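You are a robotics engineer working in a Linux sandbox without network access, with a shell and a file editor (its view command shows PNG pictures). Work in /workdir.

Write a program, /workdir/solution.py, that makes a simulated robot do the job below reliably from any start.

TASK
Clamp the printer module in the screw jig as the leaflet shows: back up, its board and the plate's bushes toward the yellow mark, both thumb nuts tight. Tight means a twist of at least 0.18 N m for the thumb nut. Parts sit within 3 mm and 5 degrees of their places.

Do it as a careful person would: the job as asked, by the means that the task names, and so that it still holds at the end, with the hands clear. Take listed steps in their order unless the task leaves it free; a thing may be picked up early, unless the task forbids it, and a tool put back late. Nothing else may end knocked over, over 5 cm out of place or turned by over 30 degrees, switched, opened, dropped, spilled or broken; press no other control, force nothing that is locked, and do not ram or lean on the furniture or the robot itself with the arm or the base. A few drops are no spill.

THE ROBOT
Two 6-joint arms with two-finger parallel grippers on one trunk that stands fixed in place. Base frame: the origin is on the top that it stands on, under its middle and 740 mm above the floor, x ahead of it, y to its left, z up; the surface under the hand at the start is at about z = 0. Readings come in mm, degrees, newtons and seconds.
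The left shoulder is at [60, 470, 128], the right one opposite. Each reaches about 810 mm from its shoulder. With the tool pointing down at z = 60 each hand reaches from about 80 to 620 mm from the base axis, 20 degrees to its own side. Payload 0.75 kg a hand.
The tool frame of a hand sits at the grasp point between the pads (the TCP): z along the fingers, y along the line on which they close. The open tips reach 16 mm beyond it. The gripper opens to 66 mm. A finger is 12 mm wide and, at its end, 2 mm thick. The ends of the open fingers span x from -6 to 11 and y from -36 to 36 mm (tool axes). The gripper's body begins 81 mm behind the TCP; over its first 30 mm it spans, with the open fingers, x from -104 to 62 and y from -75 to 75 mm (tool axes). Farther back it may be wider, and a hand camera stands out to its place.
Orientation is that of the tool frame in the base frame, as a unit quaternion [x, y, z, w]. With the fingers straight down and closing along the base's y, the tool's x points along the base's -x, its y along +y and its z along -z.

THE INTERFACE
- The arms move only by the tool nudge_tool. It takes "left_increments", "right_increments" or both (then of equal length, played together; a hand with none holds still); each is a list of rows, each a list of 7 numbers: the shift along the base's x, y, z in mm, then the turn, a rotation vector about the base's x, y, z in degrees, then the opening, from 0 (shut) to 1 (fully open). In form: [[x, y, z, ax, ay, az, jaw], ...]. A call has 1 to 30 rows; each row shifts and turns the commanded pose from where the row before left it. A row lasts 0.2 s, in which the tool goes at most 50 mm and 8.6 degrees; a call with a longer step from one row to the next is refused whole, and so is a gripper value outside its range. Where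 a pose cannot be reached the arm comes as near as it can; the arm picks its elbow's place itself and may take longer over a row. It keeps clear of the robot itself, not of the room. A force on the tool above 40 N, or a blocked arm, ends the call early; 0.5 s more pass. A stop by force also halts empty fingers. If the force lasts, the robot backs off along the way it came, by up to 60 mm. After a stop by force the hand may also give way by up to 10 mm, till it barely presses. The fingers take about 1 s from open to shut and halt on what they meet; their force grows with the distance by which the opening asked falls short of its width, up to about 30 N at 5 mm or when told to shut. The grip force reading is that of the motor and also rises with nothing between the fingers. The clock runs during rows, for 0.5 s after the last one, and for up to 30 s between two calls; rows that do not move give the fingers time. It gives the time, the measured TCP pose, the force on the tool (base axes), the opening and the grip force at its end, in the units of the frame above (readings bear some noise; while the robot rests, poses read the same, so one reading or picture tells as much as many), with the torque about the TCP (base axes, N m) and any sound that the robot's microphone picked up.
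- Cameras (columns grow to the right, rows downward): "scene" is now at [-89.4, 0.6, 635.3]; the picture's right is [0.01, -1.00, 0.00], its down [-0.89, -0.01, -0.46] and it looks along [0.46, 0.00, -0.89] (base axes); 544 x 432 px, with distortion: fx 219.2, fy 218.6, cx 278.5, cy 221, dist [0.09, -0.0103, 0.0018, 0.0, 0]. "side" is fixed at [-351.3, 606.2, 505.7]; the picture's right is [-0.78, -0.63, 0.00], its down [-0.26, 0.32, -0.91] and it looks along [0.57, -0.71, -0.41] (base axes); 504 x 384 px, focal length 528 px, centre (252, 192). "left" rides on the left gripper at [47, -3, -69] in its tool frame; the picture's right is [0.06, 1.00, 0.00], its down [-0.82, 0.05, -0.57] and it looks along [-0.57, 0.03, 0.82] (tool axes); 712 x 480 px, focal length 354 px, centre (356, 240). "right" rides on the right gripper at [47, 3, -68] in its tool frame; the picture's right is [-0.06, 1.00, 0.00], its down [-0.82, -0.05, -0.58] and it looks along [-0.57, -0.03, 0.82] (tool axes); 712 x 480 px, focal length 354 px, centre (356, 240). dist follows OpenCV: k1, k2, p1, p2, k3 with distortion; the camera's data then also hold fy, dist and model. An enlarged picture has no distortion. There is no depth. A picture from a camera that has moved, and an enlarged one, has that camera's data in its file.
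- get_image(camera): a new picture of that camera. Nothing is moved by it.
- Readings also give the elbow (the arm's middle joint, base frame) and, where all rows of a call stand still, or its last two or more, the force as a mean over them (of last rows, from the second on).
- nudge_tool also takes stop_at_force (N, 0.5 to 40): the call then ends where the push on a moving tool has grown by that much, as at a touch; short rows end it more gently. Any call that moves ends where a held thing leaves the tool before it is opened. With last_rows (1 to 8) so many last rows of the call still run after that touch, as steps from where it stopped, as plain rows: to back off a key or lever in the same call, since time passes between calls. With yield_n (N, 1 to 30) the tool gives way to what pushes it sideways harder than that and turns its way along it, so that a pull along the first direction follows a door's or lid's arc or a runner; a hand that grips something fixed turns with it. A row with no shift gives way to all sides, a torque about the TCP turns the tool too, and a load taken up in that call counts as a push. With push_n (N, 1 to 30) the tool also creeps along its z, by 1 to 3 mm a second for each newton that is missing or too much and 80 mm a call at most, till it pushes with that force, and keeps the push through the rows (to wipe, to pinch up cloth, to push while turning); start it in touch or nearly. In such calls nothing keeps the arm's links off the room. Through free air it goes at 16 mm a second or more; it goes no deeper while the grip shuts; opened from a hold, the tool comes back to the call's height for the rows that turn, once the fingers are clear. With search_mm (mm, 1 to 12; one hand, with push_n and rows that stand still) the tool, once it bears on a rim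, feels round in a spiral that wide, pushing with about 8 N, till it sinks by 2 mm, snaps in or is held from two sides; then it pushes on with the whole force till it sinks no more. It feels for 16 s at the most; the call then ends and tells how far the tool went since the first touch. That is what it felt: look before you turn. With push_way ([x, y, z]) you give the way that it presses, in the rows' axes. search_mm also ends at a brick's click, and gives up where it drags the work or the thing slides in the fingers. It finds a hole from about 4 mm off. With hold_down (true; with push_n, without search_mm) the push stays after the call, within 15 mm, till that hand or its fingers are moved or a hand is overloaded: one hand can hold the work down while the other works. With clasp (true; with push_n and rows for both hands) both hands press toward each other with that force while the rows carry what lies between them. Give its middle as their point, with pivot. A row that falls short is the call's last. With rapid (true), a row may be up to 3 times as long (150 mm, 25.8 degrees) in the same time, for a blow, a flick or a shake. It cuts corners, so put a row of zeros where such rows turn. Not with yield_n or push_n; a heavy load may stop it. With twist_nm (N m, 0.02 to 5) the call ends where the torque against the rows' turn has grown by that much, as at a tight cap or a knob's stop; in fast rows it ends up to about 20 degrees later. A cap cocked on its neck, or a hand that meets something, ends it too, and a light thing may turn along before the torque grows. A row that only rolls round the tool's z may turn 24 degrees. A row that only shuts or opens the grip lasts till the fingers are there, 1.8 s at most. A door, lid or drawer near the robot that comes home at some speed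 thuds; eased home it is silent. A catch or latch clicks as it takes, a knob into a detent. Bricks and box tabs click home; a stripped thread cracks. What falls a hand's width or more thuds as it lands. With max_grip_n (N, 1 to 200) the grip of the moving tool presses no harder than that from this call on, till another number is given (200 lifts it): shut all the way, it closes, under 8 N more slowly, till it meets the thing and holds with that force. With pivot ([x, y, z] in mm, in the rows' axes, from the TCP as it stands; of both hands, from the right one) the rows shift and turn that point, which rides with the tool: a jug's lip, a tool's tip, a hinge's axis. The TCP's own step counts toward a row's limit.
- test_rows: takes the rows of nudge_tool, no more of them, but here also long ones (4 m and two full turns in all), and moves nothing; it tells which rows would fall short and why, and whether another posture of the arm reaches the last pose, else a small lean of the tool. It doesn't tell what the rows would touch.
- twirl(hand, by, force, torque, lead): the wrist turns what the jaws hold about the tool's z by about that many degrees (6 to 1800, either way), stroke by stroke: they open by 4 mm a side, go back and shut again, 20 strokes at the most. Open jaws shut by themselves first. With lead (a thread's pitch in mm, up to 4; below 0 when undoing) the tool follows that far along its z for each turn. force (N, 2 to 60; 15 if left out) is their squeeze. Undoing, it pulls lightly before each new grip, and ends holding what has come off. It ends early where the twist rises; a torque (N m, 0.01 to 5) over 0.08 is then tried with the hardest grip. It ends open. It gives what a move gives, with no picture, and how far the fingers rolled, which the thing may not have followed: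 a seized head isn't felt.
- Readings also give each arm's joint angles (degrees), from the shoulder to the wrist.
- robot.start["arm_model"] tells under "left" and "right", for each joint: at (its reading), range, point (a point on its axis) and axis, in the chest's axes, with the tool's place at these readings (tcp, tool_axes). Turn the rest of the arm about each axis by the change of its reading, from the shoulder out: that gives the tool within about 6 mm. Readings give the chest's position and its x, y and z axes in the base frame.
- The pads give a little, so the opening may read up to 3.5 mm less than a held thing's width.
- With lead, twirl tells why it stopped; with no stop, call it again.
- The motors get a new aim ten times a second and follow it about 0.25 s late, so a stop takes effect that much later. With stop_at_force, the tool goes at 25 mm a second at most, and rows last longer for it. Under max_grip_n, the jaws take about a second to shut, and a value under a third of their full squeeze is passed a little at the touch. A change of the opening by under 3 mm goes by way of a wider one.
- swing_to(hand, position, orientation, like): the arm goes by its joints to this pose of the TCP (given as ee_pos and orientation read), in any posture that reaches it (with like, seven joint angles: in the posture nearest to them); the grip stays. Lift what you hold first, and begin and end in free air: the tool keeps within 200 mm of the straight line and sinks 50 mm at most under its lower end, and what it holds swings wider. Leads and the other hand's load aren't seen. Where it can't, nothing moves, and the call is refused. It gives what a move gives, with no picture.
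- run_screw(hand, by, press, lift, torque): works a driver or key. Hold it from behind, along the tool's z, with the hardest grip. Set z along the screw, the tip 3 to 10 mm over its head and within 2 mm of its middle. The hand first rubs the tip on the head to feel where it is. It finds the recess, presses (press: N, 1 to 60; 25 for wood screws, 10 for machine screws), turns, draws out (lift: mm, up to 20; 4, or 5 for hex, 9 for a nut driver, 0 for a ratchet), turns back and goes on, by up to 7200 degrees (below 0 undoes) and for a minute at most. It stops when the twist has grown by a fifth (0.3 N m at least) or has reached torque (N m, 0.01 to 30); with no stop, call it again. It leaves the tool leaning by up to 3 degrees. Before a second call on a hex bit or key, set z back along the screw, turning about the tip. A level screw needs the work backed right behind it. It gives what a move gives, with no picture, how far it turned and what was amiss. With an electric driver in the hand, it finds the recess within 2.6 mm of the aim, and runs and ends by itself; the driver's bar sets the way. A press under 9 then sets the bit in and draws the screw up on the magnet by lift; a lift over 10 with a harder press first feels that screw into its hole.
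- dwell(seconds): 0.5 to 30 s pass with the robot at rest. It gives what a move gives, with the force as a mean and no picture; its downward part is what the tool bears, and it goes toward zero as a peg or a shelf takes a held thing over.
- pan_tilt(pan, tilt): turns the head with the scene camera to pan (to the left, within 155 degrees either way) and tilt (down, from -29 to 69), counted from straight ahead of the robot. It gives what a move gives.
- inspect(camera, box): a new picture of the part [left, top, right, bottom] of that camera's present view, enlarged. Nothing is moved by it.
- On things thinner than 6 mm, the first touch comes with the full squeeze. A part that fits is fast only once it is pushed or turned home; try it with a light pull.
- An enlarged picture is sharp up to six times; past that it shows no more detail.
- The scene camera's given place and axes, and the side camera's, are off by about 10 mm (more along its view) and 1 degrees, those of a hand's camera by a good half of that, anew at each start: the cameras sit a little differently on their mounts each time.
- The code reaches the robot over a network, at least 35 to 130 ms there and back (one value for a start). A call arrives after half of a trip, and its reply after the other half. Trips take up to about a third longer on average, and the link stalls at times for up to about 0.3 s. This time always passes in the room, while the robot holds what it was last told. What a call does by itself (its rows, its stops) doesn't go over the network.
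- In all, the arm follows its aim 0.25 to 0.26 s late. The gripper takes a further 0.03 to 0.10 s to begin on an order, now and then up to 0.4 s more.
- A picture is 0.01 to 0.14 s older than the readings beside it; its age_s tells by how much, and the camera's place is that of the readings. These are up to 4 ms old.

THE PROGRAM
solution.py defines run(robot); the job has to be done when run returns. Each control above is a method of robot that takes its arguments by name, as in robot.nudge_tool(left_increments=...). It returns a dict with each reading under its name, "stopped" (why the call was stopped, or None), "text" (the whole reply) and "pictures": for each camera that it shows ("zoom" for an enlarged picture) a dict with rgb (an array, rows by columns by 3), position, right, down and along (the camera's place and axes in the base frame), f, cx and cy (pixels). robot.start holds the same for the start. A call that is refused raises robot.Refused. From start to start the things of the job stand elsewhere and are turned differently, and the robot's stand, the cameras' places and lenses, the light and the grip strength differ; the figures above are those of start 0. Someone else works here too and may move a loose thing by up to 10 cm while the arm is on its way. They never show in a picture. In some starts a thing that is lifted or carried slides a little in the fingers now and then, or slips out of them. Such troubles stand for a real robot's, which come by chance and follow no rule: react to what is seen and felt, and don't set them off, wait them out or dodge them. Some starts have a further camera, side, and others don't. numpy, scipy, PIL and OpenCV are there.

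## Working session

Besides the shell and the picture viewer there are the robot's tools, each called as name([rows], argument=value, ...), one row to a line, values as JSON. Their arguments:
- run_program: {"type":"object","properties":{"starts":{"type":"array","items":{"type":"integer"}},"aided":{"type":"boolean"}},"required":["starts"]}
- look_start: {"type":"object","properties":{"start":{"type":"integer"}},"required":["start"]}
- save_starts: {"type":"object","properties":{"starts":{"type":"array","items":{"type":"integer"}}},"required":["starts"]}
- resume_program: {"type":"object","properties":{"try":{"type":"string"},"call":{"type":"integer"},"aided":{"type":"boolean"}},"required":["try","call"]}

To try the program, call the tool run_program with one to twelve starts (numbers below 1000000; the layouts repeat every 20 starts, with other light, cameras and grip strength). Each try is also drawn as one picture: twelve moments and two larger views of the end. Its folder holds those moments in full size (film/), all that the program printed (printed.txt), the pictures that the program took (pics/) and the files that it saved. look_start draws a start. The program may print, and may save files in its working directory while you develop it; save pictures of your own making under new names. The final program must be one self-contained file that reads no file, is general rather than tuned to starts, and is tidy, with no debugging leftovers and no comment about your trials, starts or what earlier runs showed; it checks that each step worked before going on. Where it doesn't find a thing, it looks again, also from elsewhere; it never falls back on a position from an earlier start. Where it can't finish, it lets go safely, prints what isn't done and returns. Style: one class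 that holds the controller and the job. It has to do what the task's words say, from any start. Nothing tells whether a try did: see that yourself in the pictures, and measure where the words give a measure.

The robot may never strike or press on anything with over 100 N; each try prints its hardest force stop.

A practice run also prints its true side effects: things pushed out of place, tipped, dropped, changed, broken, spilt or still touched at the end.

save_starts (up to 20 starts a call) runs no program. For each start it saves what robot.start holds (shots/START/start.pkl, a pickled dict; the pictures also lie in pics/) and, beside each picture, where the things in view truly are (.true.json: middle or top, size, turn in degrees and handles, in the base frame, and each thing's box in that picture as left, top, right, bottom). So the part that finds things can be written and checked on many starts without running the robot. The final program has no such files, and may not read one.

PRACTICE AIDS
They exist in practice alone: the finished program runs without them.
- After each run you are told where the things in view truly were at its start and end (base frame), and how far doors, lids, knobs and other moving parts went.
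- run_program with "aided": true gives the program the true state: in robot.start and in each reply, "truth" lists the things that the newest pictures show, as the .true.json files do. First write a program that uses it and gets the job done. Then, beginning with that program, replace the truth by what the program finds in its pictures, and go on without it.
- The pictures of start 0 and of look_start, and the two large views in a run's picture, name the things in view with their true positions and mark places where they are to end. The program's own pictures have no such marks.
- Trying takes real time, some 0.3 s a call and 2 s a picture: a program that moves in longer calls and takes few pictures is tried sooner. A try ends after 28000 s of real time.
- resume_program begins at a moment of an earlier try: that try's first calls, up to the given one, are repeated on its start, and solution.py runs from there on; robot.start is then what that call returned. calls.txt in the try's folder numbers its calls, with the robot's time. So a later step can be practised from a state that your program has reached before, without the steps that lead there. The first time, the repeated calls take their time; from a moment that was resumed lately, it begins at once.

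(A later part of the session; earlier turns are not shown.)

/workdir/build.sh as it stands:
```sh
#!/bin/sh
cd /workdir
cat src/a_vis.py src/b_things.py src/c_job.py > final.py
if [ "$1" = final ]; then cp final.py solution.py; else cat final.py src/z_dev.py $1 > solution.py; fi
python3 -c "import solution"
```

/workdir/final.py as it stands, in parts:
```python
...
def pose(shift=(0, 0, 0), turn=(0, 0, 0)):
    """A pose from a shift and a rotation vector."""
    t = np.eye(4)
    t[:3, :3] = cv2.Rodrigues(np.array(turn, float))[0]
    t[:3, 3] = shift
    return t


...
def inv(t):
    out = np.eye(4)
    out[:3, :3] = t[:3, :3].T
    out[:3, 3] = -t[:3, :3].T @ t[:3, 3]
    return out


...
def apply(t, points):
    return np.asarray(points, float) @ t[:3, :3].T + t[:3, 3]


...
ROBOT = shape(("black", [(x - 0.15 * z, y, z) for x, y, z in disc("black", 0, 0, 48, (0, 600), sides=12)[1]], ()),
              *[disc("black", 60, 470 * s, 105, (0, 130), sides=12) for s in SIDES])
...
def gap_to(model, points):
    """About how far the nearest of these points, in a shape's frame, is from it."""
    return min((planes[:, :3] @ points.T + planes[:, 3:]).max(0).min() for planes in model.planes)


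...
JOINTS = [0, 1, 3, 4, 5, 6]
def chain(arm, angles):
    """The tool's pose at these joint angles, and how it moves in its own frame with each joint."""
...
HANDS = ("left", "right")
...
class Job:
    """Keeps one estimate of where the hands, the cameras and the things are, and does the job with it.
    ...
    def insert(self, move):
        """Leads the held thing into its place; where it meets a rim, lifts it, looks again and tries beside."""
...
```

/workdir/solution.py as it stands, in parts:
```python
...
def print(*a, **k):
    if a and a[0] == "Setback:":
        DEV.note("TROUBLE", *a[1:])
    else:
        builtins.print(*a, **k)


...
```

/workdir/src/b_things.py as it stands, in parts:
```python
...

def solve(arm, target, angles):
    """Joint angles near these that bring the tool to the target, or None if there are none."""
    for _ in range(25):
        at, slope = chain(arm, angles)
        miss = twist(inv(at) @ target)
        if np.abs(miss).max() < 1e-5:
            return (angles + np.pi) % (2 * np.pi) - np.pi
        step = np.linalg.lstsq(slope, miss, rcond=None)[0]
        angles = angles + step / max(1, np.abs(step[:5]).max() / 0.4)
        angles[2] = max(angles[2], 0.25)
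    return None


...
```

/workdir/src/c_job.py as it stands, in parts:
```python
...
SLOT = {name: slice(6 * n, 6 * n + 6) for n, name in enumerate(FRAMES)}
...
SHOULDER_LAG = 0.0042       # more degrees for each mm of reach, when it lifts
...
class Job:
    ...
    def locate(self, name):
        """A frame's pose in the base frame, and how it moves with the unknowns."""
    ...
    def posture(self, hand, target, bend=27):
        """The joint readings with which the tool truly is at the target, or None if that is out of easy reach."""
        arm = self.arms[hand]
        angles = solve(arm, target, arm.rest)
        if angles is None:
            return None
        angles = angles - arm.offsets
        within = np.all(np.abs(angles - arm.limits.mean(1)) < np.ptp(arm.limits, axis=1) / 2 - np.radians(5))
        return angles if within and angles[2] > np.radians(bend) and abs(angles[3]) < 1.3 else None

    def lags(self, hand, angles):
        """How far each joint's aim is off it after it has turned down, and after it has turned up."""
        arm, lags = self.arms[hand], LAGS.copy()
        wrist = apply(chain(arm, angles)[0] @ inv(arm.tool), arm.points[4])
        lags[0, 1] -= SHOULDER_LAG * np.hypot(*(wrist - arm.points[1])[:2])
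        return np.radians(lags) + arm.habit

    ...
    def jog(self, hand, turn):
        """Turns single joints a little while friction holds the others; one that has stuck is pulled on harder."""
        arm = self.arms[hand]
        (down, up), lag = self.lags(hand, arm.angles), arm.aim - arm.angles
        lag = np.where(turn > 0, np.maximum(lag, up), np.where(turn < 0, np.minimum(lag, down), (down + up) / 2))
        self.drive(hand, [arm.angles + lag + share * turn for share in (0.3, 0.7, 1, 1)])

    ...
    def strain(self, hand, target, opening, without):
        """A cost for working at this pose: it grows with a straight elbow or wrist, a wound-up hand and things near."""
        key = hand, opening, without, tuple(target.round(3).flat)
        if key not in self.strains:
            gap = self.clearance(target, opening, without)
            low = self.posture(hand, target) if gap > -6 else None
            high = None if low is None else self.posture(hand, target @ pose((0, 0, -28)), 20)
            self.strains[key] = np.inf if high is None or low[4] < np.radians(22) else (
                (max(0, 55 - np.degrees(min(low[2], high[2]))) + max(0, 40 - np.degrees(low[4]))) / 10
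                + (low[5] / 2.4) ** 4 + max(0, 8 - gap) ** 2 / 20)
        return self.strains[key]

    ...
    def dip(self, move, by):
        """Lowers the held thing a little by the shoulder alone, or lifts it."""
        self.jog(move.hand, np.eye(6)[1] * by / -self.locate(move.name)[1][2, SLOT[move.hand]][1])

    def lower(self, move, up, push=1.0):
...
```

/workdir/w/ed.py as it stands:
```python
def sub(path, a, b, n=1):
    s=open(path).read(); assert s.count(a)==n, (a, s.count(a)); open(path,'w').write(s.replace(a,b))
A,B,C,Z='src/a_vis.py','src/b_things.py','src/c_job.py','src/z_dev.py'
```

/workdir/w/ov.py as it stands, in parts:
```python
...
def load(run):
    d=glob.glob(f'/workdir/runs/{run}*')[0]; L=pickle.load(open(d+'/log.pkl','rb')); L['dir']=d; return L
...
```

```bash
cd /workdir && for s in 100 103 105 114 119 157; do echo == $s; grep -E "STOPPED|TROUBLE|TOPPLE|RIGHT|FIND nut" runs/024_start$s/notes.txt | cut -c1-220; done
```

```text
== 100
[11|10] FIND nut 1 True [379.97 -40.24  -0.  ] tilt 0 2 [(0.98, 11), (0.76, 11)] 2.2s true [('nut', [115.0, -110.0, 8.0], 167.0, 0), ('nut', [367.0, -42.0, 8.0], 12.0, 0)]
[13|10] FIND nut 2 True [ 126.12 -105.78   -0.  ] tilt 0 4 [(0.9, 13), (0.8, 13), (0.0, 12)] 3.2s true [('nut', [115.0, -110.0, 8.0], 167.0, 0), ('nut', [367.0, -42.0, 8.0], 12.0, 0)]
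[21|26] TOPPLE nut 1 0.0 0.73 left
[47|76] TROUBLE toppling the left hand does not get where it has to go
[68|105] FIND nut 1 True [ 126.25 -105.66   -0.  ] tilt 0 2 [(0.94, 68), (0.82, 68)] 2.0s true [('nut', [115.0, -110.0, 8.0], 167.0, 0), ('nut', [367.0, -44.0, 8.0], 12.0, 0)]
[70|105] FIND nut 2 True [379.92 -42.31  -0.  ] tilt 0 4 [(0.97, 70), (0.92, 69), (0.76, 70)] 2.9s true [('nut', [115.0, -110.0, 8.0], 167.0, 0), ('nut', [367.0, -44.0, 8.0], 12.0, 0)]
[70|105] TOPPLE nut 2 0.0 0.8 left
[95|158] TROUBLE toppling the left hand does not get where it has to go
[118|189] FIND nut 1 True [379.72 -42.3   -0.  ] tilt 0 2 [(0.97, 118), (0.77, 118)] 2.1s true [('nut', [115.0, -110.0, 8.0], 167.0, 0), ('nut', [367.0, -45.0, 8.0], 12.0, 0)]
[120|189] FIND nut 2 True [ 126.61 -105.57   -0.  ] tilt 0 4 [(1.0, 119), (0.89, 120), (0.82, 120)] 3.3s true [('nut', [115.0, -110.0, 8.0], 167.0, 0), ('nut', [367.0, -45.0, 8.0], 12.0, 0)]
[120|189] TOPPLE nut 1 0.0 0.76 left
[146|244] TROUBLE toppling the left hand does not get where it has to go
[168|276] FIND nut 1 True [379.87 -42.97  -0.  ] tilt 0 2 [(0.97, 168), (0.77, 168)] 2.2s true [('nut', [115.0, -110.0, 8.0], 167.0, 0), ('nut', [367.0, -45.0, 8.0], 13.0, 0)]
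[170|276] FIND nut 2 True [ 126.8  -105.66   -0.  ] tilt 0 4 [(1.0, 169), (0.89, 170), (0.8, 170)] 3.2s true [('nut', [115.0, -110.0, 8.0], 167.0, 0), ('nut', [367.0, -45.0, 8.0], 13.0, 0)]
[170|276] TOPPLED
== 103
[11|9] FIND nut 1 True [368.53 -19.81  -0.  ] tilt 0 2 [(0.93, 11), (0.7, 11)] 2.0s true [('nut', [367.0, -37.0, 8.0], 35.0, 0), ('nut', [302.0, -234.0, 8.0], -59.0, 0)]
[13|9] FIND nut 2 True [ 307.84 -218.55   -0.  ] tilt 0 4 [(0.97, 13), (0.88, 12), (0.79, 13)] 2.9s true [('nut', [367.0, -37.0, 8.0], 35.0, 0), ('nut', [302.0, -234.0, 8.0], -59.0, 0)]
[21|26] TOPPLE nut 1 0.0 0.6 left
[46|84] STOPPED stopped in row 4 (left hand): the force on the tool passed its limit at 44 N (the readings are from after the stop); the commanded pose is now the measured one
[46|84] TROUBLE toppling the left arm was stopped
[71|122] FIND nut 1 True [371.4  -20.04  -0.  ] tilt 0 2 [(0.95, 71), (0.74, 71)] 2.4s true [('nut', [367.0, -34.0, 8.0], 31.0, 0), ('nut', [302.0, -234.0, 8.0], -59.0, 0)]
[73|122] FIND nut 2 True [ 309.34 -221.29   -0.  ] tilt 0 4 [(0.97, 73), (0.97, 72), (0.8, 73)] 3.5s true [('nut', [367.0, -34.0, 8.0], 31.0, 0), ('nut', [302.0, -234.0, 8.0], -59.0, 0)]
[73|122] TOPPLE nut 1 0.0 0.6 left
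[96|187] STOPPED stopped in row 4 (left hand): the force on the tool passed its limit at 42 N (the readings are from after the stop); the commanded pose is now the measured one
[96|187] TROUBLE toppling the left arm was stopped
[120|225] FIND nut 1 True [373.6  -14.98  -0.  ] tilt 0 2 [(0.98, 120), (0.74, 120)] 2.3s true [('nut', [369.0, -28.0, 8.0], 30.0, 0), ('nut', [302.0, -234.0, 8.0], -59.0, 0)]
[122|225] FIND nut 2 True [ 309.79 -221.58   -0.  ] tilt 0 4 [(0.97, 122), (0.86, 121), (0.8, 122)] 3.7s true [('nut', [369.0, -28.0, 8.0], 30.0, 0), ('nut', [302.0, -234.0, 8.0], -59.0, 0)]
[122|225] TOPPLE nut 1 0.0 0.59 left
[146|287] STOPPED stopped in row 4 (left hand): the force on the tool passed its limit at 46 N (the readings are from after the stop); the commanded pose is now the measured one
[146|287] TROUBLE toppling the left arm was stopped
[171|325] FIND nut 1 True [375.83 -10.56  -0.  ] tilt 0 2 [(0.95, 171), (0.75, 171)] 1.9s true [('nut', [371.0, -24.0, 8.0], 29.0, 0), ('nut', [302.0, -234.0, 8.0], -59.0, 0)]
[173|325] FIND nut 2 True [ 310.01 -221.59   -0.  ] tilt 0 4 [(0.97, 173), (0.92, 172), (0.8, 173)] 2.9s true [('nut', [371.0, -24.0, 8.0], 29.0, 0), ('nut', [302.0, -234.0, 8.0], -59.0, 0)]
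[173|325] TOPPLED
== 105
[11|9] FIND nut 1 True [ 316.04 -145.33   -0.  ] tilt 0 2 [(0.98, 11), (0.77, 11)] 2.5s true [('nut', [444.0, 44.0, 8.0], -86.0, 0), ('nut', [322.0, -151.0, 8.0], -79.0, 0)]
[13|9] FIND nut 2 True [436.64  50.05  -0.  ] tilt 0 4 [(1.0, 12), (0.95, 13), (0.76, 13)] 4.3s true [('nut', [444.0, 44.0, 8.0], -86.0, 0), ('nut', [322.0, -151.0, 8.0], -79.0, 0)]
[21|24] TOPPLE nut 1 0.0 0.36 right
[45|81] STOPPED stopped in row 4 (right hand): the force on the tool passed its limit at 50 N (the readings are from after the stop); the commanded pose is now the measured one
[45|81] TROUBLE toppling the right arm was stopped
[70|115] FIND nut 1 True [436.99  50.33  -0.  ] tilt 0 2 [(0.98, 70), (0.76, 70)] 2.6s true [('nut', [444.0, 44.0, 8.0], -86.0, 0), ('nut', [326.0, -149.0, 8.0], -76.0, 0)]
[72|115] FIND nut 2 True [ 320.1  -143.56   -0.  ] tilt 0 4 [(1.0, 71), (0.97, 72), (0.76, 72)] 4.1s true [('nut', [444.0, 44.0, 8.0], -86.0, 0), ('nut', [326.0, -149.0, 8.0], -76.0, 0)]
[72|115] TOPPLE nut 2 0.0 0.37 right
[97|181] STOPPED stopped in row 4 (right hand): the force on the tool passed its limit at 46 N (the readings are from after the stop); the commanded pose is now the measured one
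[97|181] TROUBLE toppling the right arm was stopped
[121|215] FIND nut 1 True [437.14  50.41  -0.  ] tilt 0 2 [(0.98, 121), (0.77, 121)] 2.2s true [('nut', [444.0, 44.0, 8.0], -86.0, 0), ('nut', [329.0, -147.0, 8.0], -78.0, 0)]
[123|215] FIND nut 2 True [ 323.83 -141.11   -0.  ] tilt 0 4 [(1.0, 122), (0.95, 123), (0.78, 123)] 4.0s true [('nut', [444.0, 44.0, 8.0], -86.0, 0), ('nut', [329.0, -147.0, 8.0], -78.0, 0)]
[123|215] TOPPLE nut 2 0.0 0.37 right
[147|277] STOPPED stopped in row 4 (right hand): the force on the tool passed its limit at 48 N (the readings are from after the stop); the commanded pose is now the measured one
[147|277] TROUBLE toppling the right arm was stopped
[172|311] FIND nut 1 True [437.41  50.11  -0.  ] tilt 0 2 [(0.98, 172), (0.76, 172)] 1.9s true [('nut', [444.0, 44.0, 8.0], -86.0, 0), ('nut', [335.0, -144.0, 8.0], -91.0, 0)]
[174|311] FIND nut 2 True [ 329.48 -138.77   -0.  ] tilt 0 4 [(0.97, 174), (0.94, 173), (0.8, 174)] 3.0s true [('nut', [444.0, 44.0, 8.0], -86.0, 0), ('nut', [335.0, -144.0, 8.0], -91.0, 0)]
[174|311] TOPPLED
== 114
[11|9] FIND nut 1 True [ 343.74 -217.67   -0.  ] tilt 0 2 [(0.98, 11), (0.77, 11)] 2.5s true [('nut', [395.0, -295.0, 8.0], -55.0, 0), ('nut', [341.0, -226.0, 8.0], 165.0, 0)]
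[13|9] FIND nut 2 True [ 397.11 -286.55   -0.  ] tilt 0 4 [(1.0, 12), (0.98, 13), (0.77, 13)] 3.8s true [('nut', [395.0, -295.0, 8.0], -55.0, 0), ('nut', [341.0, -226.0, 8.0], 165.0, 0)]
[21|25] TOPPLE nut 1 0.0 0.36 right
[46|76] STOPPED stopped in row 4 (right hand): the force on the tool passed its limit at 48 N (the readings are from after the stop); the commanded pose is now the measured one
[46|76] TROUBLE toppling the right arm was stopped
[69|107] FIND nut 1 True [ 347.74 -214.58   -0.  ] tilt 0 2 [(1.0, 69), (0.77, 69)] 2.1s true [('nut', [395.0, -295.0, 8.0], -55.0, 0), ('nut', [345.0, -221.0, 8.0], 152.0, 0)]
[71|107] FIND nut 2 True [ 397.06 -287.98   -0.  ] tilt 0 4 [(1.0, 70), (0.98, 71), (0.75, 71)] 3.2s true [('nut', [395.0, -295.0, 8.0], -55.0, 0), ('nut', [345.0, -221.0, 8.0], 152.0, 0)]
[71|107] TOPPLE nut 1 0.0 0.36 right
[95|166] STOPPED stopped in row 3 (right hand): the force on the tool passed its limit at 40 N (the readings are from after the stop); the commanded pose is now the measured one
[95|166] TROUBLE toppling the right arm was stopped
[120|200] FIND nut 1 True [ 351.86 -215.14   -0.  ] tilt 0 2 [(0.97, 120), (0.74, 120)] 2.3s true [('nut', [395.0, -295.0, 8.0], -55.0, 0), ('nut', [349.0, -222.0, 8.0], 162.0, 0)]
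[122|200] FIND nut 2 True [ 397.19 -288.39   -0.  ] tilt 0 4 [(0.98, 122), (0.75, 122), (0.0, 121)] 3.6s true [('nut', [395.0, -295.0, 8.0], -55.0, 0), ('nut', [349.0, -222.0, 8.0], 162.0, 0)]
[122|200] TOPPLE nut 1 0.0 0.36 right
[145|256] STOPPED stopped in row 4 (right hand): the force on the tool passed its limit at 46 N (the readings are from after the stop); the commanded pose is now the measured one
[145|256] TROUBLE toppling the right arm was stopped
[170|290] FIND nut 1 True [ 357.73 -215.38   -0.  ] tilt 0 2 [(0.98, 170), (0.74, 170)] 1.7s true [('nut', [395.0, -295.0, 8.0], -55.0, 0), ('nut', [355.0, -222.0, 8.0], 166.0, 0)]
[172|290] FIND nut 2 True [ 397.59 -288.54   -0.  ] tilt 0 4 [(0.98, 172), (0.75, 172), (0.0, 171)] 2.7s true [('nut', [395.0, -295.0, 8.0], -55.0, 0), ('nut', [355.0, -222.0, 8.0], 166.0, 0)]
[172|290] TOPPLED
== 119
[9|4] FIND nut 1 True [303.68 -28.62  -0.  ] tilt 0 2 [(0.95, 9), (0.76, 9)] 2.3s true [('nut', [250.0, -248.0, 8.0], -54.0, 0), ('nut', [316.0, -22.0, 8.0], 148.0, 0)]
[11|4] FIND nut 2 True [ 236.34 -254.27   -0.  ] tilt 0 4 [(0.94, 11), (0.94, 10), (0.72, 11)] 3.5s true [('nut', [250.0, -248.0, 8.0], -54.0, 0), ('nut', [316.0, -22.0, 8.0], 148.0, 0)]
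[19|20] TOPPLE nut 1 0.0 0.68 right
[24|44] TROUBLE toppling the nut 1 is not where it was
[36|56] FIND nut 1 True [ 334.35 -101.33   -0.  ] tilt 0 2 [(0.93, 36), (0.74, 36)] 2.1s true [('nut', [250.0, -248.0, 8.0], -54.0, 0), ('nut', [346.0, -95.0, 8.0], 142.0, 0)]
[38|56] FIND nut 2 True [ 237.32 -253.71   -0.  ] tilt 0 4 [(0.94, 38), (0.88, 37), (0.74, 38)] 3.0s true [('nut', [250.0, -248.0, 8.0], -54.0, 0), ('nut', [346.0, -95.0, 8.0], 142.0, 0)]
[38|56] TOPPLE nut 1 0.0 0.74 right
[74|129] FIND nut 1 True [ 237.73 -253.62   -0.  ] tilt 0 2 [(0.95, 74), (0.74, 74)] 2.6s true [('nut', [250.0, -248.0, 8.0], -54.0, 0), ('nut', [316.0, -4.0, 14.0], -133.0, 90)]
[79|129] FIND nut 2 True [313.02 -18.85  16.28] tilt 89 90 [(0.97, 79), (0.97, 79), (0.97, 79)] 67.6s true [('nut', [250.0, -248.0, 8.0], -54.0, 0), ('nut', [316.0, -4.0, 14.0], -133.0, 90)]
[79|129] TOPPLE nut 2 89.32 3.71 right
[120|226] FIND nut 1 True [ 238.33 -253.28   -0.  ] tilt 0 2 [(0.94, 120), (0.74, 120)] 2.0s true [('nut', [250.0, -248.0, 8.0], -54.0, 0), ('nut', [-73.0, -94.0, 8.0], -162.0, 0)]
[125|226] FIND nut 2 True [-83.57 -98.17  -0.  ] tilt 0 10 [(0.95, 121), (0.82, 125), (0.77, 125)] 8.3s true [('nut', [250.0, -248.0, 8.0], -54.0, 0), ('nut', [-73.0, -94.0, 8.0], -162.0, 0)]
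[125|226] TOPPLED
== 157
[11|9] FIND nut 1 True [ 124.42 -123.5    -0.  ] tilt 0 2 [(0.92, 11), (0.8, 11)] 2.2s true [('nut', [141.0, -125.0, 8.0], 167.0, 0), ('nut', [163.0, 33.0, 8.0], 12.0, 0)]
[13|9] FIND nut 2 True [144.81  35.22  -0.  ] tilt 0 4 [(0.96, 12), (0.95, 13), (0.77, 13)] 3.8s true [('nut', [141.0, -125.0, 8.0], 167.0, 0), ('nut', [163.0, 33.0, 8.0], 12.0, 0)]
[21|26] TOPPLE nut 2 0.0 0.43 left
[44|80] STOPPED stopped in row 4 (left hand): the force on the tool passed its limit at 40 N (the readings are from after the stop); the commanded pose is now the measured one
[44|80] TROUBLE toppling the left arm was stopped
[69|117] FIND nut 1 True [149.2   33.77  -0.  ] tilt 0 2 [(0.93, 69), (0.74, 69)] 2.1s true [('nut', [141.0, -125.0, 8.0], 167.0, 0), ('nut', [167.0, 31.0, 8.0], 19.0, 0)]
[71|117] FIND nut 2 True [ 125.11 -123.1    -0.  ] tilt 0 4 [(0.92, 71), (0.91, 70), (0.76, 71)] 3.3s true [('nut', [141.0, -125.0, 8.0], 167.0, 0), ('nut', [167.0, 31.0, 8.0], 19.0, 0)]
[71|117] TOPPLE nut 1 0.0 0.42 left
[96|182] STOPPED stopped in row 4 (left hand): the force on the tool passed its limit at 40 N (the readings are from after the stop); the commanded pose is now the measured one
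[96|182] TROUBLE toppling the left arm was stopped
[121|218] FIND nut 1 True [153.56  32.9   -0.  ] tilt 0 2 [(0.97, 121), (0.76, 121)] 2.3s true [('nut', [141.0, -125.0, 8.0], 167.0, 0), ('nut', [171.0, 30.0, 8.0], 18.0, 0)]
[123|218] FIND nut 2 True [ 125.49 -122.72   -0.  ] tilt 0 4 [(1.0, 122), (0.92, 123), (0.74, 123)] 3.5s true [('nut', [141.0, -125.0, 8.0], 167.0, 0), ('nut', [171.0, 30.0, 8.0], 18.0, 0)]
[123|218] TOPPLE nut 1 0.0 0.48 left
[148|282] STOPPED stopped in row 4 (left hand): the force on the tool passed its limit at 47 N (the readings are from after the stop); the commanded pose is now the measured one
[148|282] TROUBLE toppling the left arm was stopped
[173|320] FIND nut 1 True [ 125.72 -122.86   -0.  ] tilt 0 2 [(0.92, 173), (0.77, 173)] 2.2s true [('nut', [141.0, -125.0, 8.0], 167.0, 0), ('nut', [174.0, 32.0, 8.0], 18.0, 0)]
[175|320] FIND nut 2 True [157.49  34.67  -0.  ] tilt 0 4 [(0.96, 174), (0.95, 175), (0.77, 175)] 3.4s true [('nut', [141.0, -125.0, 8.0], 167.0, 0), ('nut', [174.0, 32.0, 8.0], 18.0, 0)]
[175|320] TOPPLED
```

```bash
cd /workdir && awk -F'[][|]' '$2>=21 && $2<=52' runs/024_start105/notes.txt | cut -c1-230; ls runs/024_start105 | head -30; ls runs/024_start105/film
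```

```text
[21|24]   see right r sup 0.87 n 213 sur 1.16 [-0.49 -0.08  0.91 -0.23 -0.29 -0.09] 
[21|24] TOPPLE nut 1 0.0 0.36 right
[23|49]     step r 268.6 left [-0.54 -0.73  1.07 -0.21  0.21  0.1 ] lag [ 0.11 -0.08 -1.06  0.17  0.7  -0.11] F [-14.5, -14.6, -4.5]
[24|49]   see nut 1 r sup 0.98 n 49 sur 0.72 [ 10.49 -11.58  -4.75  -1.09  -0.04  -1.26] 
[25|51]     step r 69.8 left [-1.13 -0.54  1.82  0.38  0.04 -0.2 ] lag [-0.17 -0.81  0.87  0.13 -0.08  0.11] F [-1.8, -2.4, 3.3]
[26|51]   see nut 1 r sup 0.9 n 59 sur 0.67 [-0.81  1.12  1.02 -0.31 -0.55  1.32] 
[26|51]   see+ nut 1 r sup 0.87 n 58 sur 0.42 [-0.64  1.27  1.28  0.15 -1.07  0.69] 
[27|52]     step r 37.7 left [-0.44  0.27  1.27  0.26 -0.06 -0.12] lag [ 0.09 -0.6   0.45  0.12 -0.36 -0.08] F [2.2, 1.1, 4.1]
[28|52]   see nut 1 r sup 0.84 n 71 sur 0.59 [ 0.03  0.49  0.8   0.01 -0.15 -0.02] 
[28|52]   see+ nut 1 r sup 0.91 n 76 sur 0.48 [ 0.2   0.96  1.07  1.87 -0.75  0.61] 
[29|54]     step r 3.7 left [-0.39 -0.16  3.24  0.44 -0.16  0.17] lag [ 0.08 -3.33  0.73  0.23 -0.42 -0.37] F [13.8, 14.1, -3.2]
[30|55]     step r 3.3 left [ 0.18  0.11  2.4   0.11 -0.02  0.02] lag [ 0.06 -3.    0.27  0.27 -0.06 -0.22] F [14.0, 14.2, -2.5]
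[31|56]     step r 2.4 left [-0.54 -1.17 -1.33 -0.35  0.26  0.04] lag [ 0.04 -2.69 -0.84  0.2   0.39 -0.22] F [3.0, 2.6, -5.6]
[32|59]     step r 26.7 left [-0.23  0.98  0.82  0.04 -0.13  0.09] lag [ 0.23 -2.84  0.2   0.16 -0.21 -0.13] F [12.9, 12.4, -3.3]
[34|61] grip right 0 -> 26.4 32.6
[35|63]     step r 25.0 left [-1.26 -1.64  0.49 -0.33  0.38 -0.26] lag [-0.04 -2.9  -0.58  0.33  0.5   0.32] F [0.5, -1.0, -7.0]
[36|63]   see nut 1 r sup 0.89 n 88 sur 0.74 [ 1.02 -0.52 -0.51  0.48 -0.49 -0.19] 
[36|63]   see+ nut 1 r sup 0.89 n 89 sur 0.67 [ 1.22 -0.38 -0.42  1.06 -1.34 -0.07] 
[37|65]     step r 20.0 left [-0.82 -0.12 -0.41 -0.01 -0.05 -0.1 ] lag [ 0.   -2.99 -0.42  0.23  0.1   0.32] F [0.8, 0.2, -6.9]
[38|66]     step r 49.2 left [ 0.79  0.72 -1.45 -0.17  0.19 -0.38] lag [-0.1  -2.43 -1.1   0.4   0.44  0.59] F [0.4, -0.1, -6.4]
[40|74]     step r 325.8 left [-0.01  2.35  3.81  0.62  0.13 -0.08] lag [ 0.09 -2.51 -0.1   0.6  -0.32 -0.4 ] F [5.9, 15.1, -2.5]
[41|75]     step r 59.4 left [-1.21  1.36  1.41  0.28  0.33  0.05] lag [ 0.15 -0.23 -0.06  0.82 -0.17 -0.52] F [1.5, 0.1, 3.7]
[42|77]     step r 7.5 left [ 1.25  0.54  1.7  -0.14 -0.09 -0.22] lag [ 0.1  -0.38 -0.22 -0.01 -0.13  0.31] F [1.0, 2.1, 3.5]
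[43|78]     step r 5.6 left [ 1.33  1.06  0.57  0.2  -0.21 -0.23] lag [ 0.06 -0.3  -0.3   0.44 -0.53 -0.37] F [-1.3, -5.2, 3.1]
[44|79]     step r 6.8 left [ 1.1   0.44  0.8  -0.07 -0.08 -0.32] lag [ 0.03 -0.36 -0.01  0.26 -0.38  0.06] F [0.9, 1.7, 4.4]
[45|81] STOPPED stopped in row 4 (right hand): the force on the tool passed its limit at 50 N (the readings are from after the stop); the commanded pose is now the measured one
[45|81] TROUBLE toppling the right arm was stopped
[46|82]     step r 20.0 left [-1.66 -3.66 -8.79 -0.91  0.52  0.14] lag [-0.03 -1.8  -0.29  0.33  0.42 -0.09] F [0.0, 0.1, -7.3]
[47|84]     step r 64.6 left [ -1.79  -5.08 -10.96  -0.89   0.51   0.31] lag [-0.2  -2.13  0.63  0.66  0.13 -0.8 ] F [-0.2, 1.7, -7.4]
[49|91]     step r 330.7 left [-0.62 -0.44  0.51  0.22  0.2   0.02] lag [-0.18 -0.44 -0.53  0.04  0.2   0.17] F [-12.6, -11.9, -3.1]
[50|93]     step r 68.5 left [ 0.62  1.44 -2.2   0.04  0.27 -0.04] lag [-0.16  0.3  -0.55  0.13 -0.1  -0.42] F [1.8, 1.2, 3.6]
[51|94]     step r 6.5 left [ 0.69 -0.15 -0.29 -0.06 -0.13  0.04] lag [-0.17 -0.11 -0.82  0.23 -0.21 -0.4 ] F [-8.2, -8.7, 1.6]
[52|96]     step r 6.6 left [-0.19  0.06 -0.04 -0.13  0.12  0.07] lag [-0.13 -0.04 -0.24 -0.01  0.02 -0.39] F [1.5, 1.7, 3.0]
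calls.txt
film
film.png
log.pkl
notes.txt
pics
printed.txt
solution.py
v006.jpg
v007.jpg
v008.jpg
v009.jpg
v010.jpg
v011.jpg
v012.jpg
v013.jpg
v015.jpg
v017.jpg
v019.jpg
v021.jpg
v024.jpg
v026.jpg
v028.jpg
v036.jpg
v066.jpg
v067.jpg
v068.jpg
v069.jpg
v070.jpg
v071.jpg
00_0s.png
01_15s.png
02_51s.png
03_74s.png
04_91s.png
05_108s.png
06_115s.png
07_163s.png
08_194s.png
09_242s.png
10_288s.png
11_316s.png
```

```bash
cd /workdir && awk -F'[][|]' '$2>=21 && $2<=50' runs/024_start100/notes.txt | cut -c1-230; echo; awk -F'[][|]' '$2>=96 && $2<=120' runs/024_start119/notes.txt | cut -c1-230
```

```text
[21|26]   see right r sup 0.91 n 196 sur 0.79 [ 0.24 -0.05 -0.3  -0.35  0.17 -0.21] 
[21|26] TOPPLE nut 1 0.0 0.73 left
[23|46]     step l 381.0 left [-0.69 -0.15  1.83 -0.45  0.33  0.06] lag [-0.   -0.29 -0.7   0.78 -0.21 -0.02] F [-11.5, 11.5, -1.4]
[24|46]   see nut 1 l sup 0.94 n 46 sur 0.78 [ -5.73 -10.15  -8.3   -0.12   0.06  -0.86] 
[25|48]     step l 77.8 left [-0.34  0.98  2.57 -0.08 -0.09 -0.1 ] lag [ 0.01 -0.57 -0.59  0.3  -0.1  -0.29] F [-7.9, 10.0, 0.7]
[26|48]   see nut 1 l sup 0.95 n 70 sur 1.67 [-4.71 -1.71  1.59  0.77 -2.47 -1.1 ] 
[27|49]     step l 36.8 left [ 0.32 -1.65  0.93  0.01 -0.21 -0.12] lag [ 0.18 -0.18 -0.35  0.02 -0.09  0.02] F [1.7, -0.6, 4.1]
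[28|49]   see nut 1 l sup 0.8 n 80 sur 0.65 [-0.43 -0.17  0.96  0.   -0.45 -0.19] 
[28|49]   see+ nut 1 l sup 0.83 n 86 sur 0.37 [-0.4   0.15  1.24  1.01 -0.38 -0.91] 
[29|51]     step l 5.3 left [-1.04 -0.87  1.6  -0.26  0.17 -0.27] lag [ 0.11 -0.3  -0.9   0.18  0.16 -0.18] F [-10.6, 12.1, 1.4]
[30|52]     step l 2.1 left [ 0.08 -0.03  1.65 -0.15  0.16 -0.01] lag [ 0.03 -0.38 -0.92  0.47  0.51 -0.15] F [-5.5, 5.7, 1.6]
[31|53]     step l 1.7 left [ 1.14  0.5   0.07 -0.07 -0.05  0.16] lag [-0.21 -2.66 -0.78  0.4   0.2  -0.21] F [0.0, 0.8, -5.6]
[32|55]     step l 24.5 left [ 0.42 -1.37  0.24 -0.16 -0.34  0.29] lag [ 0.26 -0.35 -0.71  0.32 -0.63  0.2 ] F [-9.5, 12.9, 2.4]
[34|58] grip left 0 -> 26.8 28.8
[35|60]     step l 25.0 left [ 0.31 -1.06  3.97 -0.6  -0.19  0.35] lag [-0.03 -3.18 -0.44  0.4  -0.21 -0.05] F [-0.7, 1.0, -6.6]
[36|60]   see nut 1 l sup 0.53 n 70 sur 0.8 [-0.67  0.7   0.82 -0.09 -0.04  0.13] BAD
[36|60]   see+ nut 1 l sup 0.71 n 91 sur 0.88 [-0.3   0.93  1.86 -0.92 -0.8   0.19] 
[37|62]     step l 20.0 left [ 0.1  -0.83  3.48 -0.32 -0.16  0.23] lag [ 0.02 -3.2  -0.56  0.18 -0.06  0.18] F [-1.2, 0.3, -8.0]
[38|64]     step l 57.1 left [-0.1  -0.45  0.82 -0.15  0.    0.12] lag [ 0.05 -3.04 -0.58  0.23 -0.06  0.15] F [-1.9, 0.5, -7.2]
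[40|70]     step l 201.7 left [ 1.6  -0.26 -0.06 -0.22 -0.76 -0.07] lag [ 0.15 -3.07  0.49 -0.75 -0.41  0.62] F [-2.2, -25.7, -1.7]
[41|71] nudge_tool ["left hand out of reach, approached as far as the arm can: row 1 (row 1: the arm would meet the robot's body; short by 22.0 mm and 2.0 degrees)"]
[41|71]     step l 62.8 left [  2.33  -1.11 -61.26   0.07  -0.61  -0.22] lag [ 0.08  3.69  5.1  -1.31 -6.4   6.39] F [-1.4, -11.1, 1.3]
[43|72] nudge_tool ["left hand out of reach, approached as far as the arm can: row 1 (row 1: the arm would meet the robot's body; short by 23.0 mm and 2.0 degrees)"]
[43|72]     step l 61.3 left [  3.74  -0.41 -59.42   0.23  -1.07  -0.28] lag [-0.2   3.61  5.21 -1.79 -6.25  6.23] F [-1.3, -13.9, 2.0]
[45|74] nudge_tool ["left hand out of reach, approached as far as the arm can: row 1 (row 1: the arm would meet the robot's body; short by 24.0 mm and 2.0 degrees)"]
[45|74]     step l 59.5 left [  3.74  -0.42 -59.22   0.23  -1.07  -0.28] lag [-0.2   3.63  5.16 -1.8  -6.21  6.19] F [0.0, 2.0, -0.6]
[47|76] nudge_tool ["left hand out of reach, approached as far as the arm can: row 1 (row 1: the arm would meet the robot's body; short by 23.0 mm and 2.0 degrees)"]
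[47|76]     step l 59.3 left [  3.82  -0.28 -59.32   0.34  -1.07  -0.24] lag [-0.21  3.73  5.02 -1.79 -6.07  6.09] F [1.1, 3.6, -0.8]
[47|76] TROUBLE toppling the left hand does not get where it has to go
[49|82]     step l 205.2 left [-0.43 -1.18  1.68 -0.29 -0.15 -0.06] lag [-0.03 -2.89 -0.02  0.3  -0.24  0.09] F [13.8, -17.7, -1.2]
[50|84]     step l 69.6 left [ 0.29 -1.93  2.09 -0.34 -0.21 -0.21] lag [ 0.18  0.02 -0.41  0.35 -0.09 -0.38] F [2.6, -1.4, 3.2]

[97|196]     step r 377.5 left [ 2.31  0.46 -1.03  0.34 -0.26  0.09] lag [ 0.04 -0.35 -0.48 -0.5  -0.04  0.09] F [5.3, -6.4, 0.2]
[98|197]     step r 73.5 left [ 0.42  0.91  0.53  0.02 -0.39 -0.16] lag [-0.15 -0.   -0.23 -0.4   0.19  0.34] F [-2.1, 2.7, 3.1]
[99|199]     step r 5.7 left [ 0.99 -0.45  0.36  0.1  -0.01  0.21] lag [-0.14 -0.45 -0.47 -0.44 -0.37  0.32] F [6.2, -10.2, 2.0]
[100|200]     step r 5.4 left [ 0.04  0.03  0.19  0.06 -0.03 -0.01] lag [-0.13 -0.19  0.03 -0.3  -0.09  0.36] F [-2.2, 1.8, 3.0]
[101|202]     step r 5.4 left [ 0.51 -0.25  0.59  0.09 -0.2  -0.07] lag [-0.11 -0.21  0.08 -0.38  0.04  0.45] F [-1.7, 0.5, 3.4]
[102|203]     step r 5.1 left [ 0.36 -0.63 -3.38 -0.22 -0.07  0.04] lag [-0.11  0.21  0.15 -0.23 -0.4   0.4 ] F [-2.9, 1.0, 10.5]
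[103|204]     dip  [-0.66 -0.   -0.   -0.  ] -> [ 2.23  0.58 -6.89 -0.48  0.43 -0.01] -2.4 [0.8, -1.6, -7.3]
[104|206]     dip  [-0.66 -0.   -0.   -0.  ] -> [  4.38   1.95 -10.86  -1.     0.93  -0.02] -2.5 [-2.6, 5.4, -5.4]
[105|207]     dip  [-0.66 -0.   -0.   -0.  ] -> [  6.15   2.48 -15.26  -1.46   1.49  -0.13] -2.37 [-0.7, 0.3, -7.1]
[106|208]     dip  [-0.66 -0.   -0.   -0.  ] -> [  7.94   3.4  -19.48  -2.08   1.99  -0.21] -2.32 [-2.7, 3.9, -5.9]
[107|210]     dip  [-0.66 -0.   -0.   -0.  ] -> [  9.26   4.12 -22.76  -2.5    2.46  -0.17] -2.45 [-2.7, 4.8, -5.5]
[109|212] grip right 48 -> 48.5 0.0
[110|214]     step r 20.0 left [ 2.57  0.37  0.67  0.01 -0.41  0.36] lag [-0.15 -2.46 -0.53 -0.22  0.2  -0.3 ] F [0.1, -1.4, -7.5]
[111|215]     step r 53.3 left [ 0.54 -0.85 -0.   -0.24 -0.09 -0.02] lag [-0.17 -2.4  -0.68 -0.16  0.39 -0.29] F [0.3, -0.7, -7.5]
[114|225]     step r 499.2 left [ 0.83 -0.5  -0.96 -0.1  -0.05 -0.18] lag [-0.18 -0.05 -0.67  0.15 -0.35  0.39] F [-8.1, -2.0, -3.9]
[117|226] FIND nest True [ 83.3  176.19   0.01] tilt 0 4 [(0.95, 117), (0.95, 117), (0.94, 117)] 5.9s true [('nest', [94.0, 181.0, 11.0], 125.0, 0)]
[118|226] FIND module True [228.96  96.1    0.  ] tilt 0 4 [(0.95, 118), (0.95, 118), (0.18, 118)] 3.8s true [('module', [243.0, 102.0, 16.0], 108.0, 180)]
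[119|226] FIND plate True [ 270.48 -453.7     0.  ] tilt 0 4 [(0.86, 119), (0.86, 119), (0.85, 119)] 4.4s true [('plate', [275.0, -447.0, 11.0], 82.0, 0)]
[120|226] FIND nut 1 True [ 238.33 -253.28   -0.  ] tilt 0 2 [(0.94, 120), (0.74, 120)] 2.0s true [('nut', [250.0, -248.0, 8.0], -54.0, 0), ('nut', [-73.0, -94.0, 8.0], -162.0, 0)]
```

```bash
cd /workdir && python3 - <<'E'
import pickle,sys
import numpy as np
np.set_printoptions(precision=1,suppress=True)
import solution
from scipy.spatial.transform import Rotation as R
L=pickle.load(open('runs/024_start100/log.pkl','rb'))['log']
for e in L:
    if 38<=e['n']<=43:
        r=e['r']; print(e['n'],e['name'],r['left_ee_pos'],R.from_quat(r['left_orientation']).as_matrix().T.round(2).tolist(),r['left_joint angles'],r['left_elbow'])
import glob
for f in sorted(glob.glob('runs/0[12]*/notes.txt')):
    n=sum('robot\'s body' in l for l in open(f))
    if n: print(f,n)
E
```

```text
38 nudge_tool [367.6, -40.9, 106.8] [[-0.27, -0.78, 0.57], [-0.95, 0.31, -0.03], [-0.15, -0.55, -0.82]] [49.9, 37.4, 0.0, 64.0, 32.3, 61.1, 109.9] [208.0, 294.6, 327.1]
39 swing_to [367.4, -40.9, 107.2] [[-0.27, -0.78, 0.57], [-0.95, 0.31, -0.03], [-0.15, -0.55, -0.82]] [49.9, 37.4, 0.0, 63.9, 32.4, 61.2, 109.9] [208.0, 294.6, 327.1]
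40 nudge_tool [149.0, -93.4, 114.9] [[-0.68, 0.04, -0.73], [0.07, 1.0, -0.0], [0.73, -0.05, -0.68]] [95.8, 46.3, 0.0, 51.4, -46.9, 85.9, 97.0] [28.5, 210.2, 293.0]
41 nudge_tool [148.2, -92.5, 113.3] [[-0.68, 0.04, -0.73], [0.07, 1.0, -0.01], [0.73, -0.05, -0.68]] [96.0, 46.3, 0.0, 51.9, -47.1, 85.7, 97.7] [32.8, 212.5, 290.0]
42 swing_to [147.3, -92.2, 112.1] [[-0.69, 0.04, -0.73], [0.06, 1.0, -0.01], [0.72, -0.05, -0.69]] [96.0, 46.3, 0.0, 51.9, -46.7, 85.7, 97.8] [32.8, 212.5, 290.0]
43 nudge_tool [146.9, -93.1, 111.5] [[-0.69, 0.04, -0.73], [0.07, 1.0, -0.01], [0.72, -0.06, -0.69]] [96.0, 46.3, 0.0, 52.0, -46.7, 85.4, 97.9] [32.8, 212.5, 290.0]
runs/016_start19/notes.txt 12
runs/024_start100/notes.txt 11
```

```bash
cd /workdir && cat > w/forearm.py <<'E'
import pickle,sys,glob
sys.path.insert(0,'/workdir')
import numpy as np
np.set_printoptions(precision=1,suppress=True)
from final import *
st=pickle.load(open('shots/100/start.pkl','rb'))
job=Job(SimpleNamespace(start=st))
def joint(arm, angles, n):
    return apply(chain(arm, np.r_[angles[:n], arm.rest[n:]])[0] @ inv(arm.tool), arm.points[n])
for f in sorted(glob.glob('runs/01[678]*/log.pkl')+glob.glob('runs/02*/log.pkl')):
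    import solution
    L=pickle.load(open(f,'rb'))['log']
    best=(1e9,);body=[]
    for e in L:
        r=e['r']
        for h in HANDS:
            if h+'_joint angles' not in r: continue
            q=np.radians(r[h+'_joint angles'])[JOINTS]
            a=job.arms[h]
            el,wr=joint(a,q,2),joint(a,q,4)
            g=gap_to(ROBOT,np.linspace(el,wr,12))
            if g<best[0]: best=(g,e['n'],h,el,wr)
            if "robot's body" in r['text'] and e.get('hand')==h: body.append(round(g))
    if best[0]<90 or body: print(f,'%.0f'%best[0],*best[1:],body)
E
python3 w/forearm.py
```

```text
runs/016_start19/log.pkl 63 162 left [ 52.56 356.43 411.83] [ 34.46  76.59 305.28] [67, 67, 67, 67, 64, 65, 65, 65, 63, 64, 66, 66]
runs/017_start20/log.pkl 73 309 left [ 78.16 187.7  244.26] [  97.44 -110.61  219.13] []
runs/018_start28/log.pkl 85 44 right [  70.07 -267.86  357.29] [ 85.26  31.69 353.57] []
runs/022_start100/log.pkl 73 270 left [ 78.2  187.1  242.77] [  97.49 -111.34  219.22] []
runs/023_start119/log.pkl 87 22 right [  76.24 -261.53  351.18] [ 99.1   28.22 277.03] []
runs/024_start100/log.pkl -2 88 left [ 31.36 215.52 295.2 ] [ -1.73 -79.47 251.88] [1, 1, 1, 1, -2, 1, 1, 3, 3, 3, 3]
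```

```bash
cd /workdir && python3 - <<'E'
import sys; sys.path.insert(0,'w')
from ed import *
sub(B,'''def solve(arm, target, angles):''','''def joint(arm, angles, n):
    """Where one of the arm's joints is at these angles."""
    return apply(chain(arm, np.r_[angles[:n], arm.rest[n:]])[0] @ inv(arm.tool), arm.points[n])


def solve(arm, target, angles):''')
sub(C,'''        wrist = apply(chain(arm, angles)[0] @ inv(arm.tool), arm.points[4])
        lags[0, 1] -= SHOULDER_LAG * np.hypot(*(wrist - arm.points[1])[:2])
''','''        lags[0, 1] -= SHOULDER_LAG * np.hypot(*(joint(arm, angles, 4) - arm.points[1])[:2])
''')
sub(C,'''        within = np.all(np.abs(angles - arm.limits.mean(1)) < np.ptp(arm.limits, axis=1) / 2 - np.radians(5))
        return angles if within and angles[2] > np.radians(bend) and abs(angles[3]) < 1.3 else None
''','''        within = np.all(np.abs(angles - arm.limits.mean(1)) < np.ptp(arm.limits, axis=1) / 2 - np.radians(5))
        return angles if within and angles[2] > np.radians(bend) and abs(angles[3]) < 1.3 else None
''')
sub(C,'''            high = None if low is None else self.posture(hand, target @ pose((0, 0, -28)), 20)
            self.strains[key] = np.inf if high is None or low[4] < np.radians(22) else (
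''','''            high = None if low is None else self.posture(hand, target @ pose((0, 0, -28)), 20)
            barred = high is None or low[4] < np.radians(22) or gap_to(
                ROBOT, np.linspace(joint(self.arms[hand], high, 2), joint(self.arms[hand], high, 4), 10)) < 60
            self.strains[key] = np.inf if barred else (
''')
sub(C,'''        self.jog(move.hand, np.eye(6)[1] * by / -self.locate(move.name)[1][2, SLOT[move.hand]][1])
''','''        at, slope = self.locate(move.name)
        self.jog(move.hand, np.eye(6)[1] * by / -(at[2, :3] @ slope[:3, SLOT[move.hand]])[1])
''')
E
./build.sh src/x5.py
```

```text
(no output)
```

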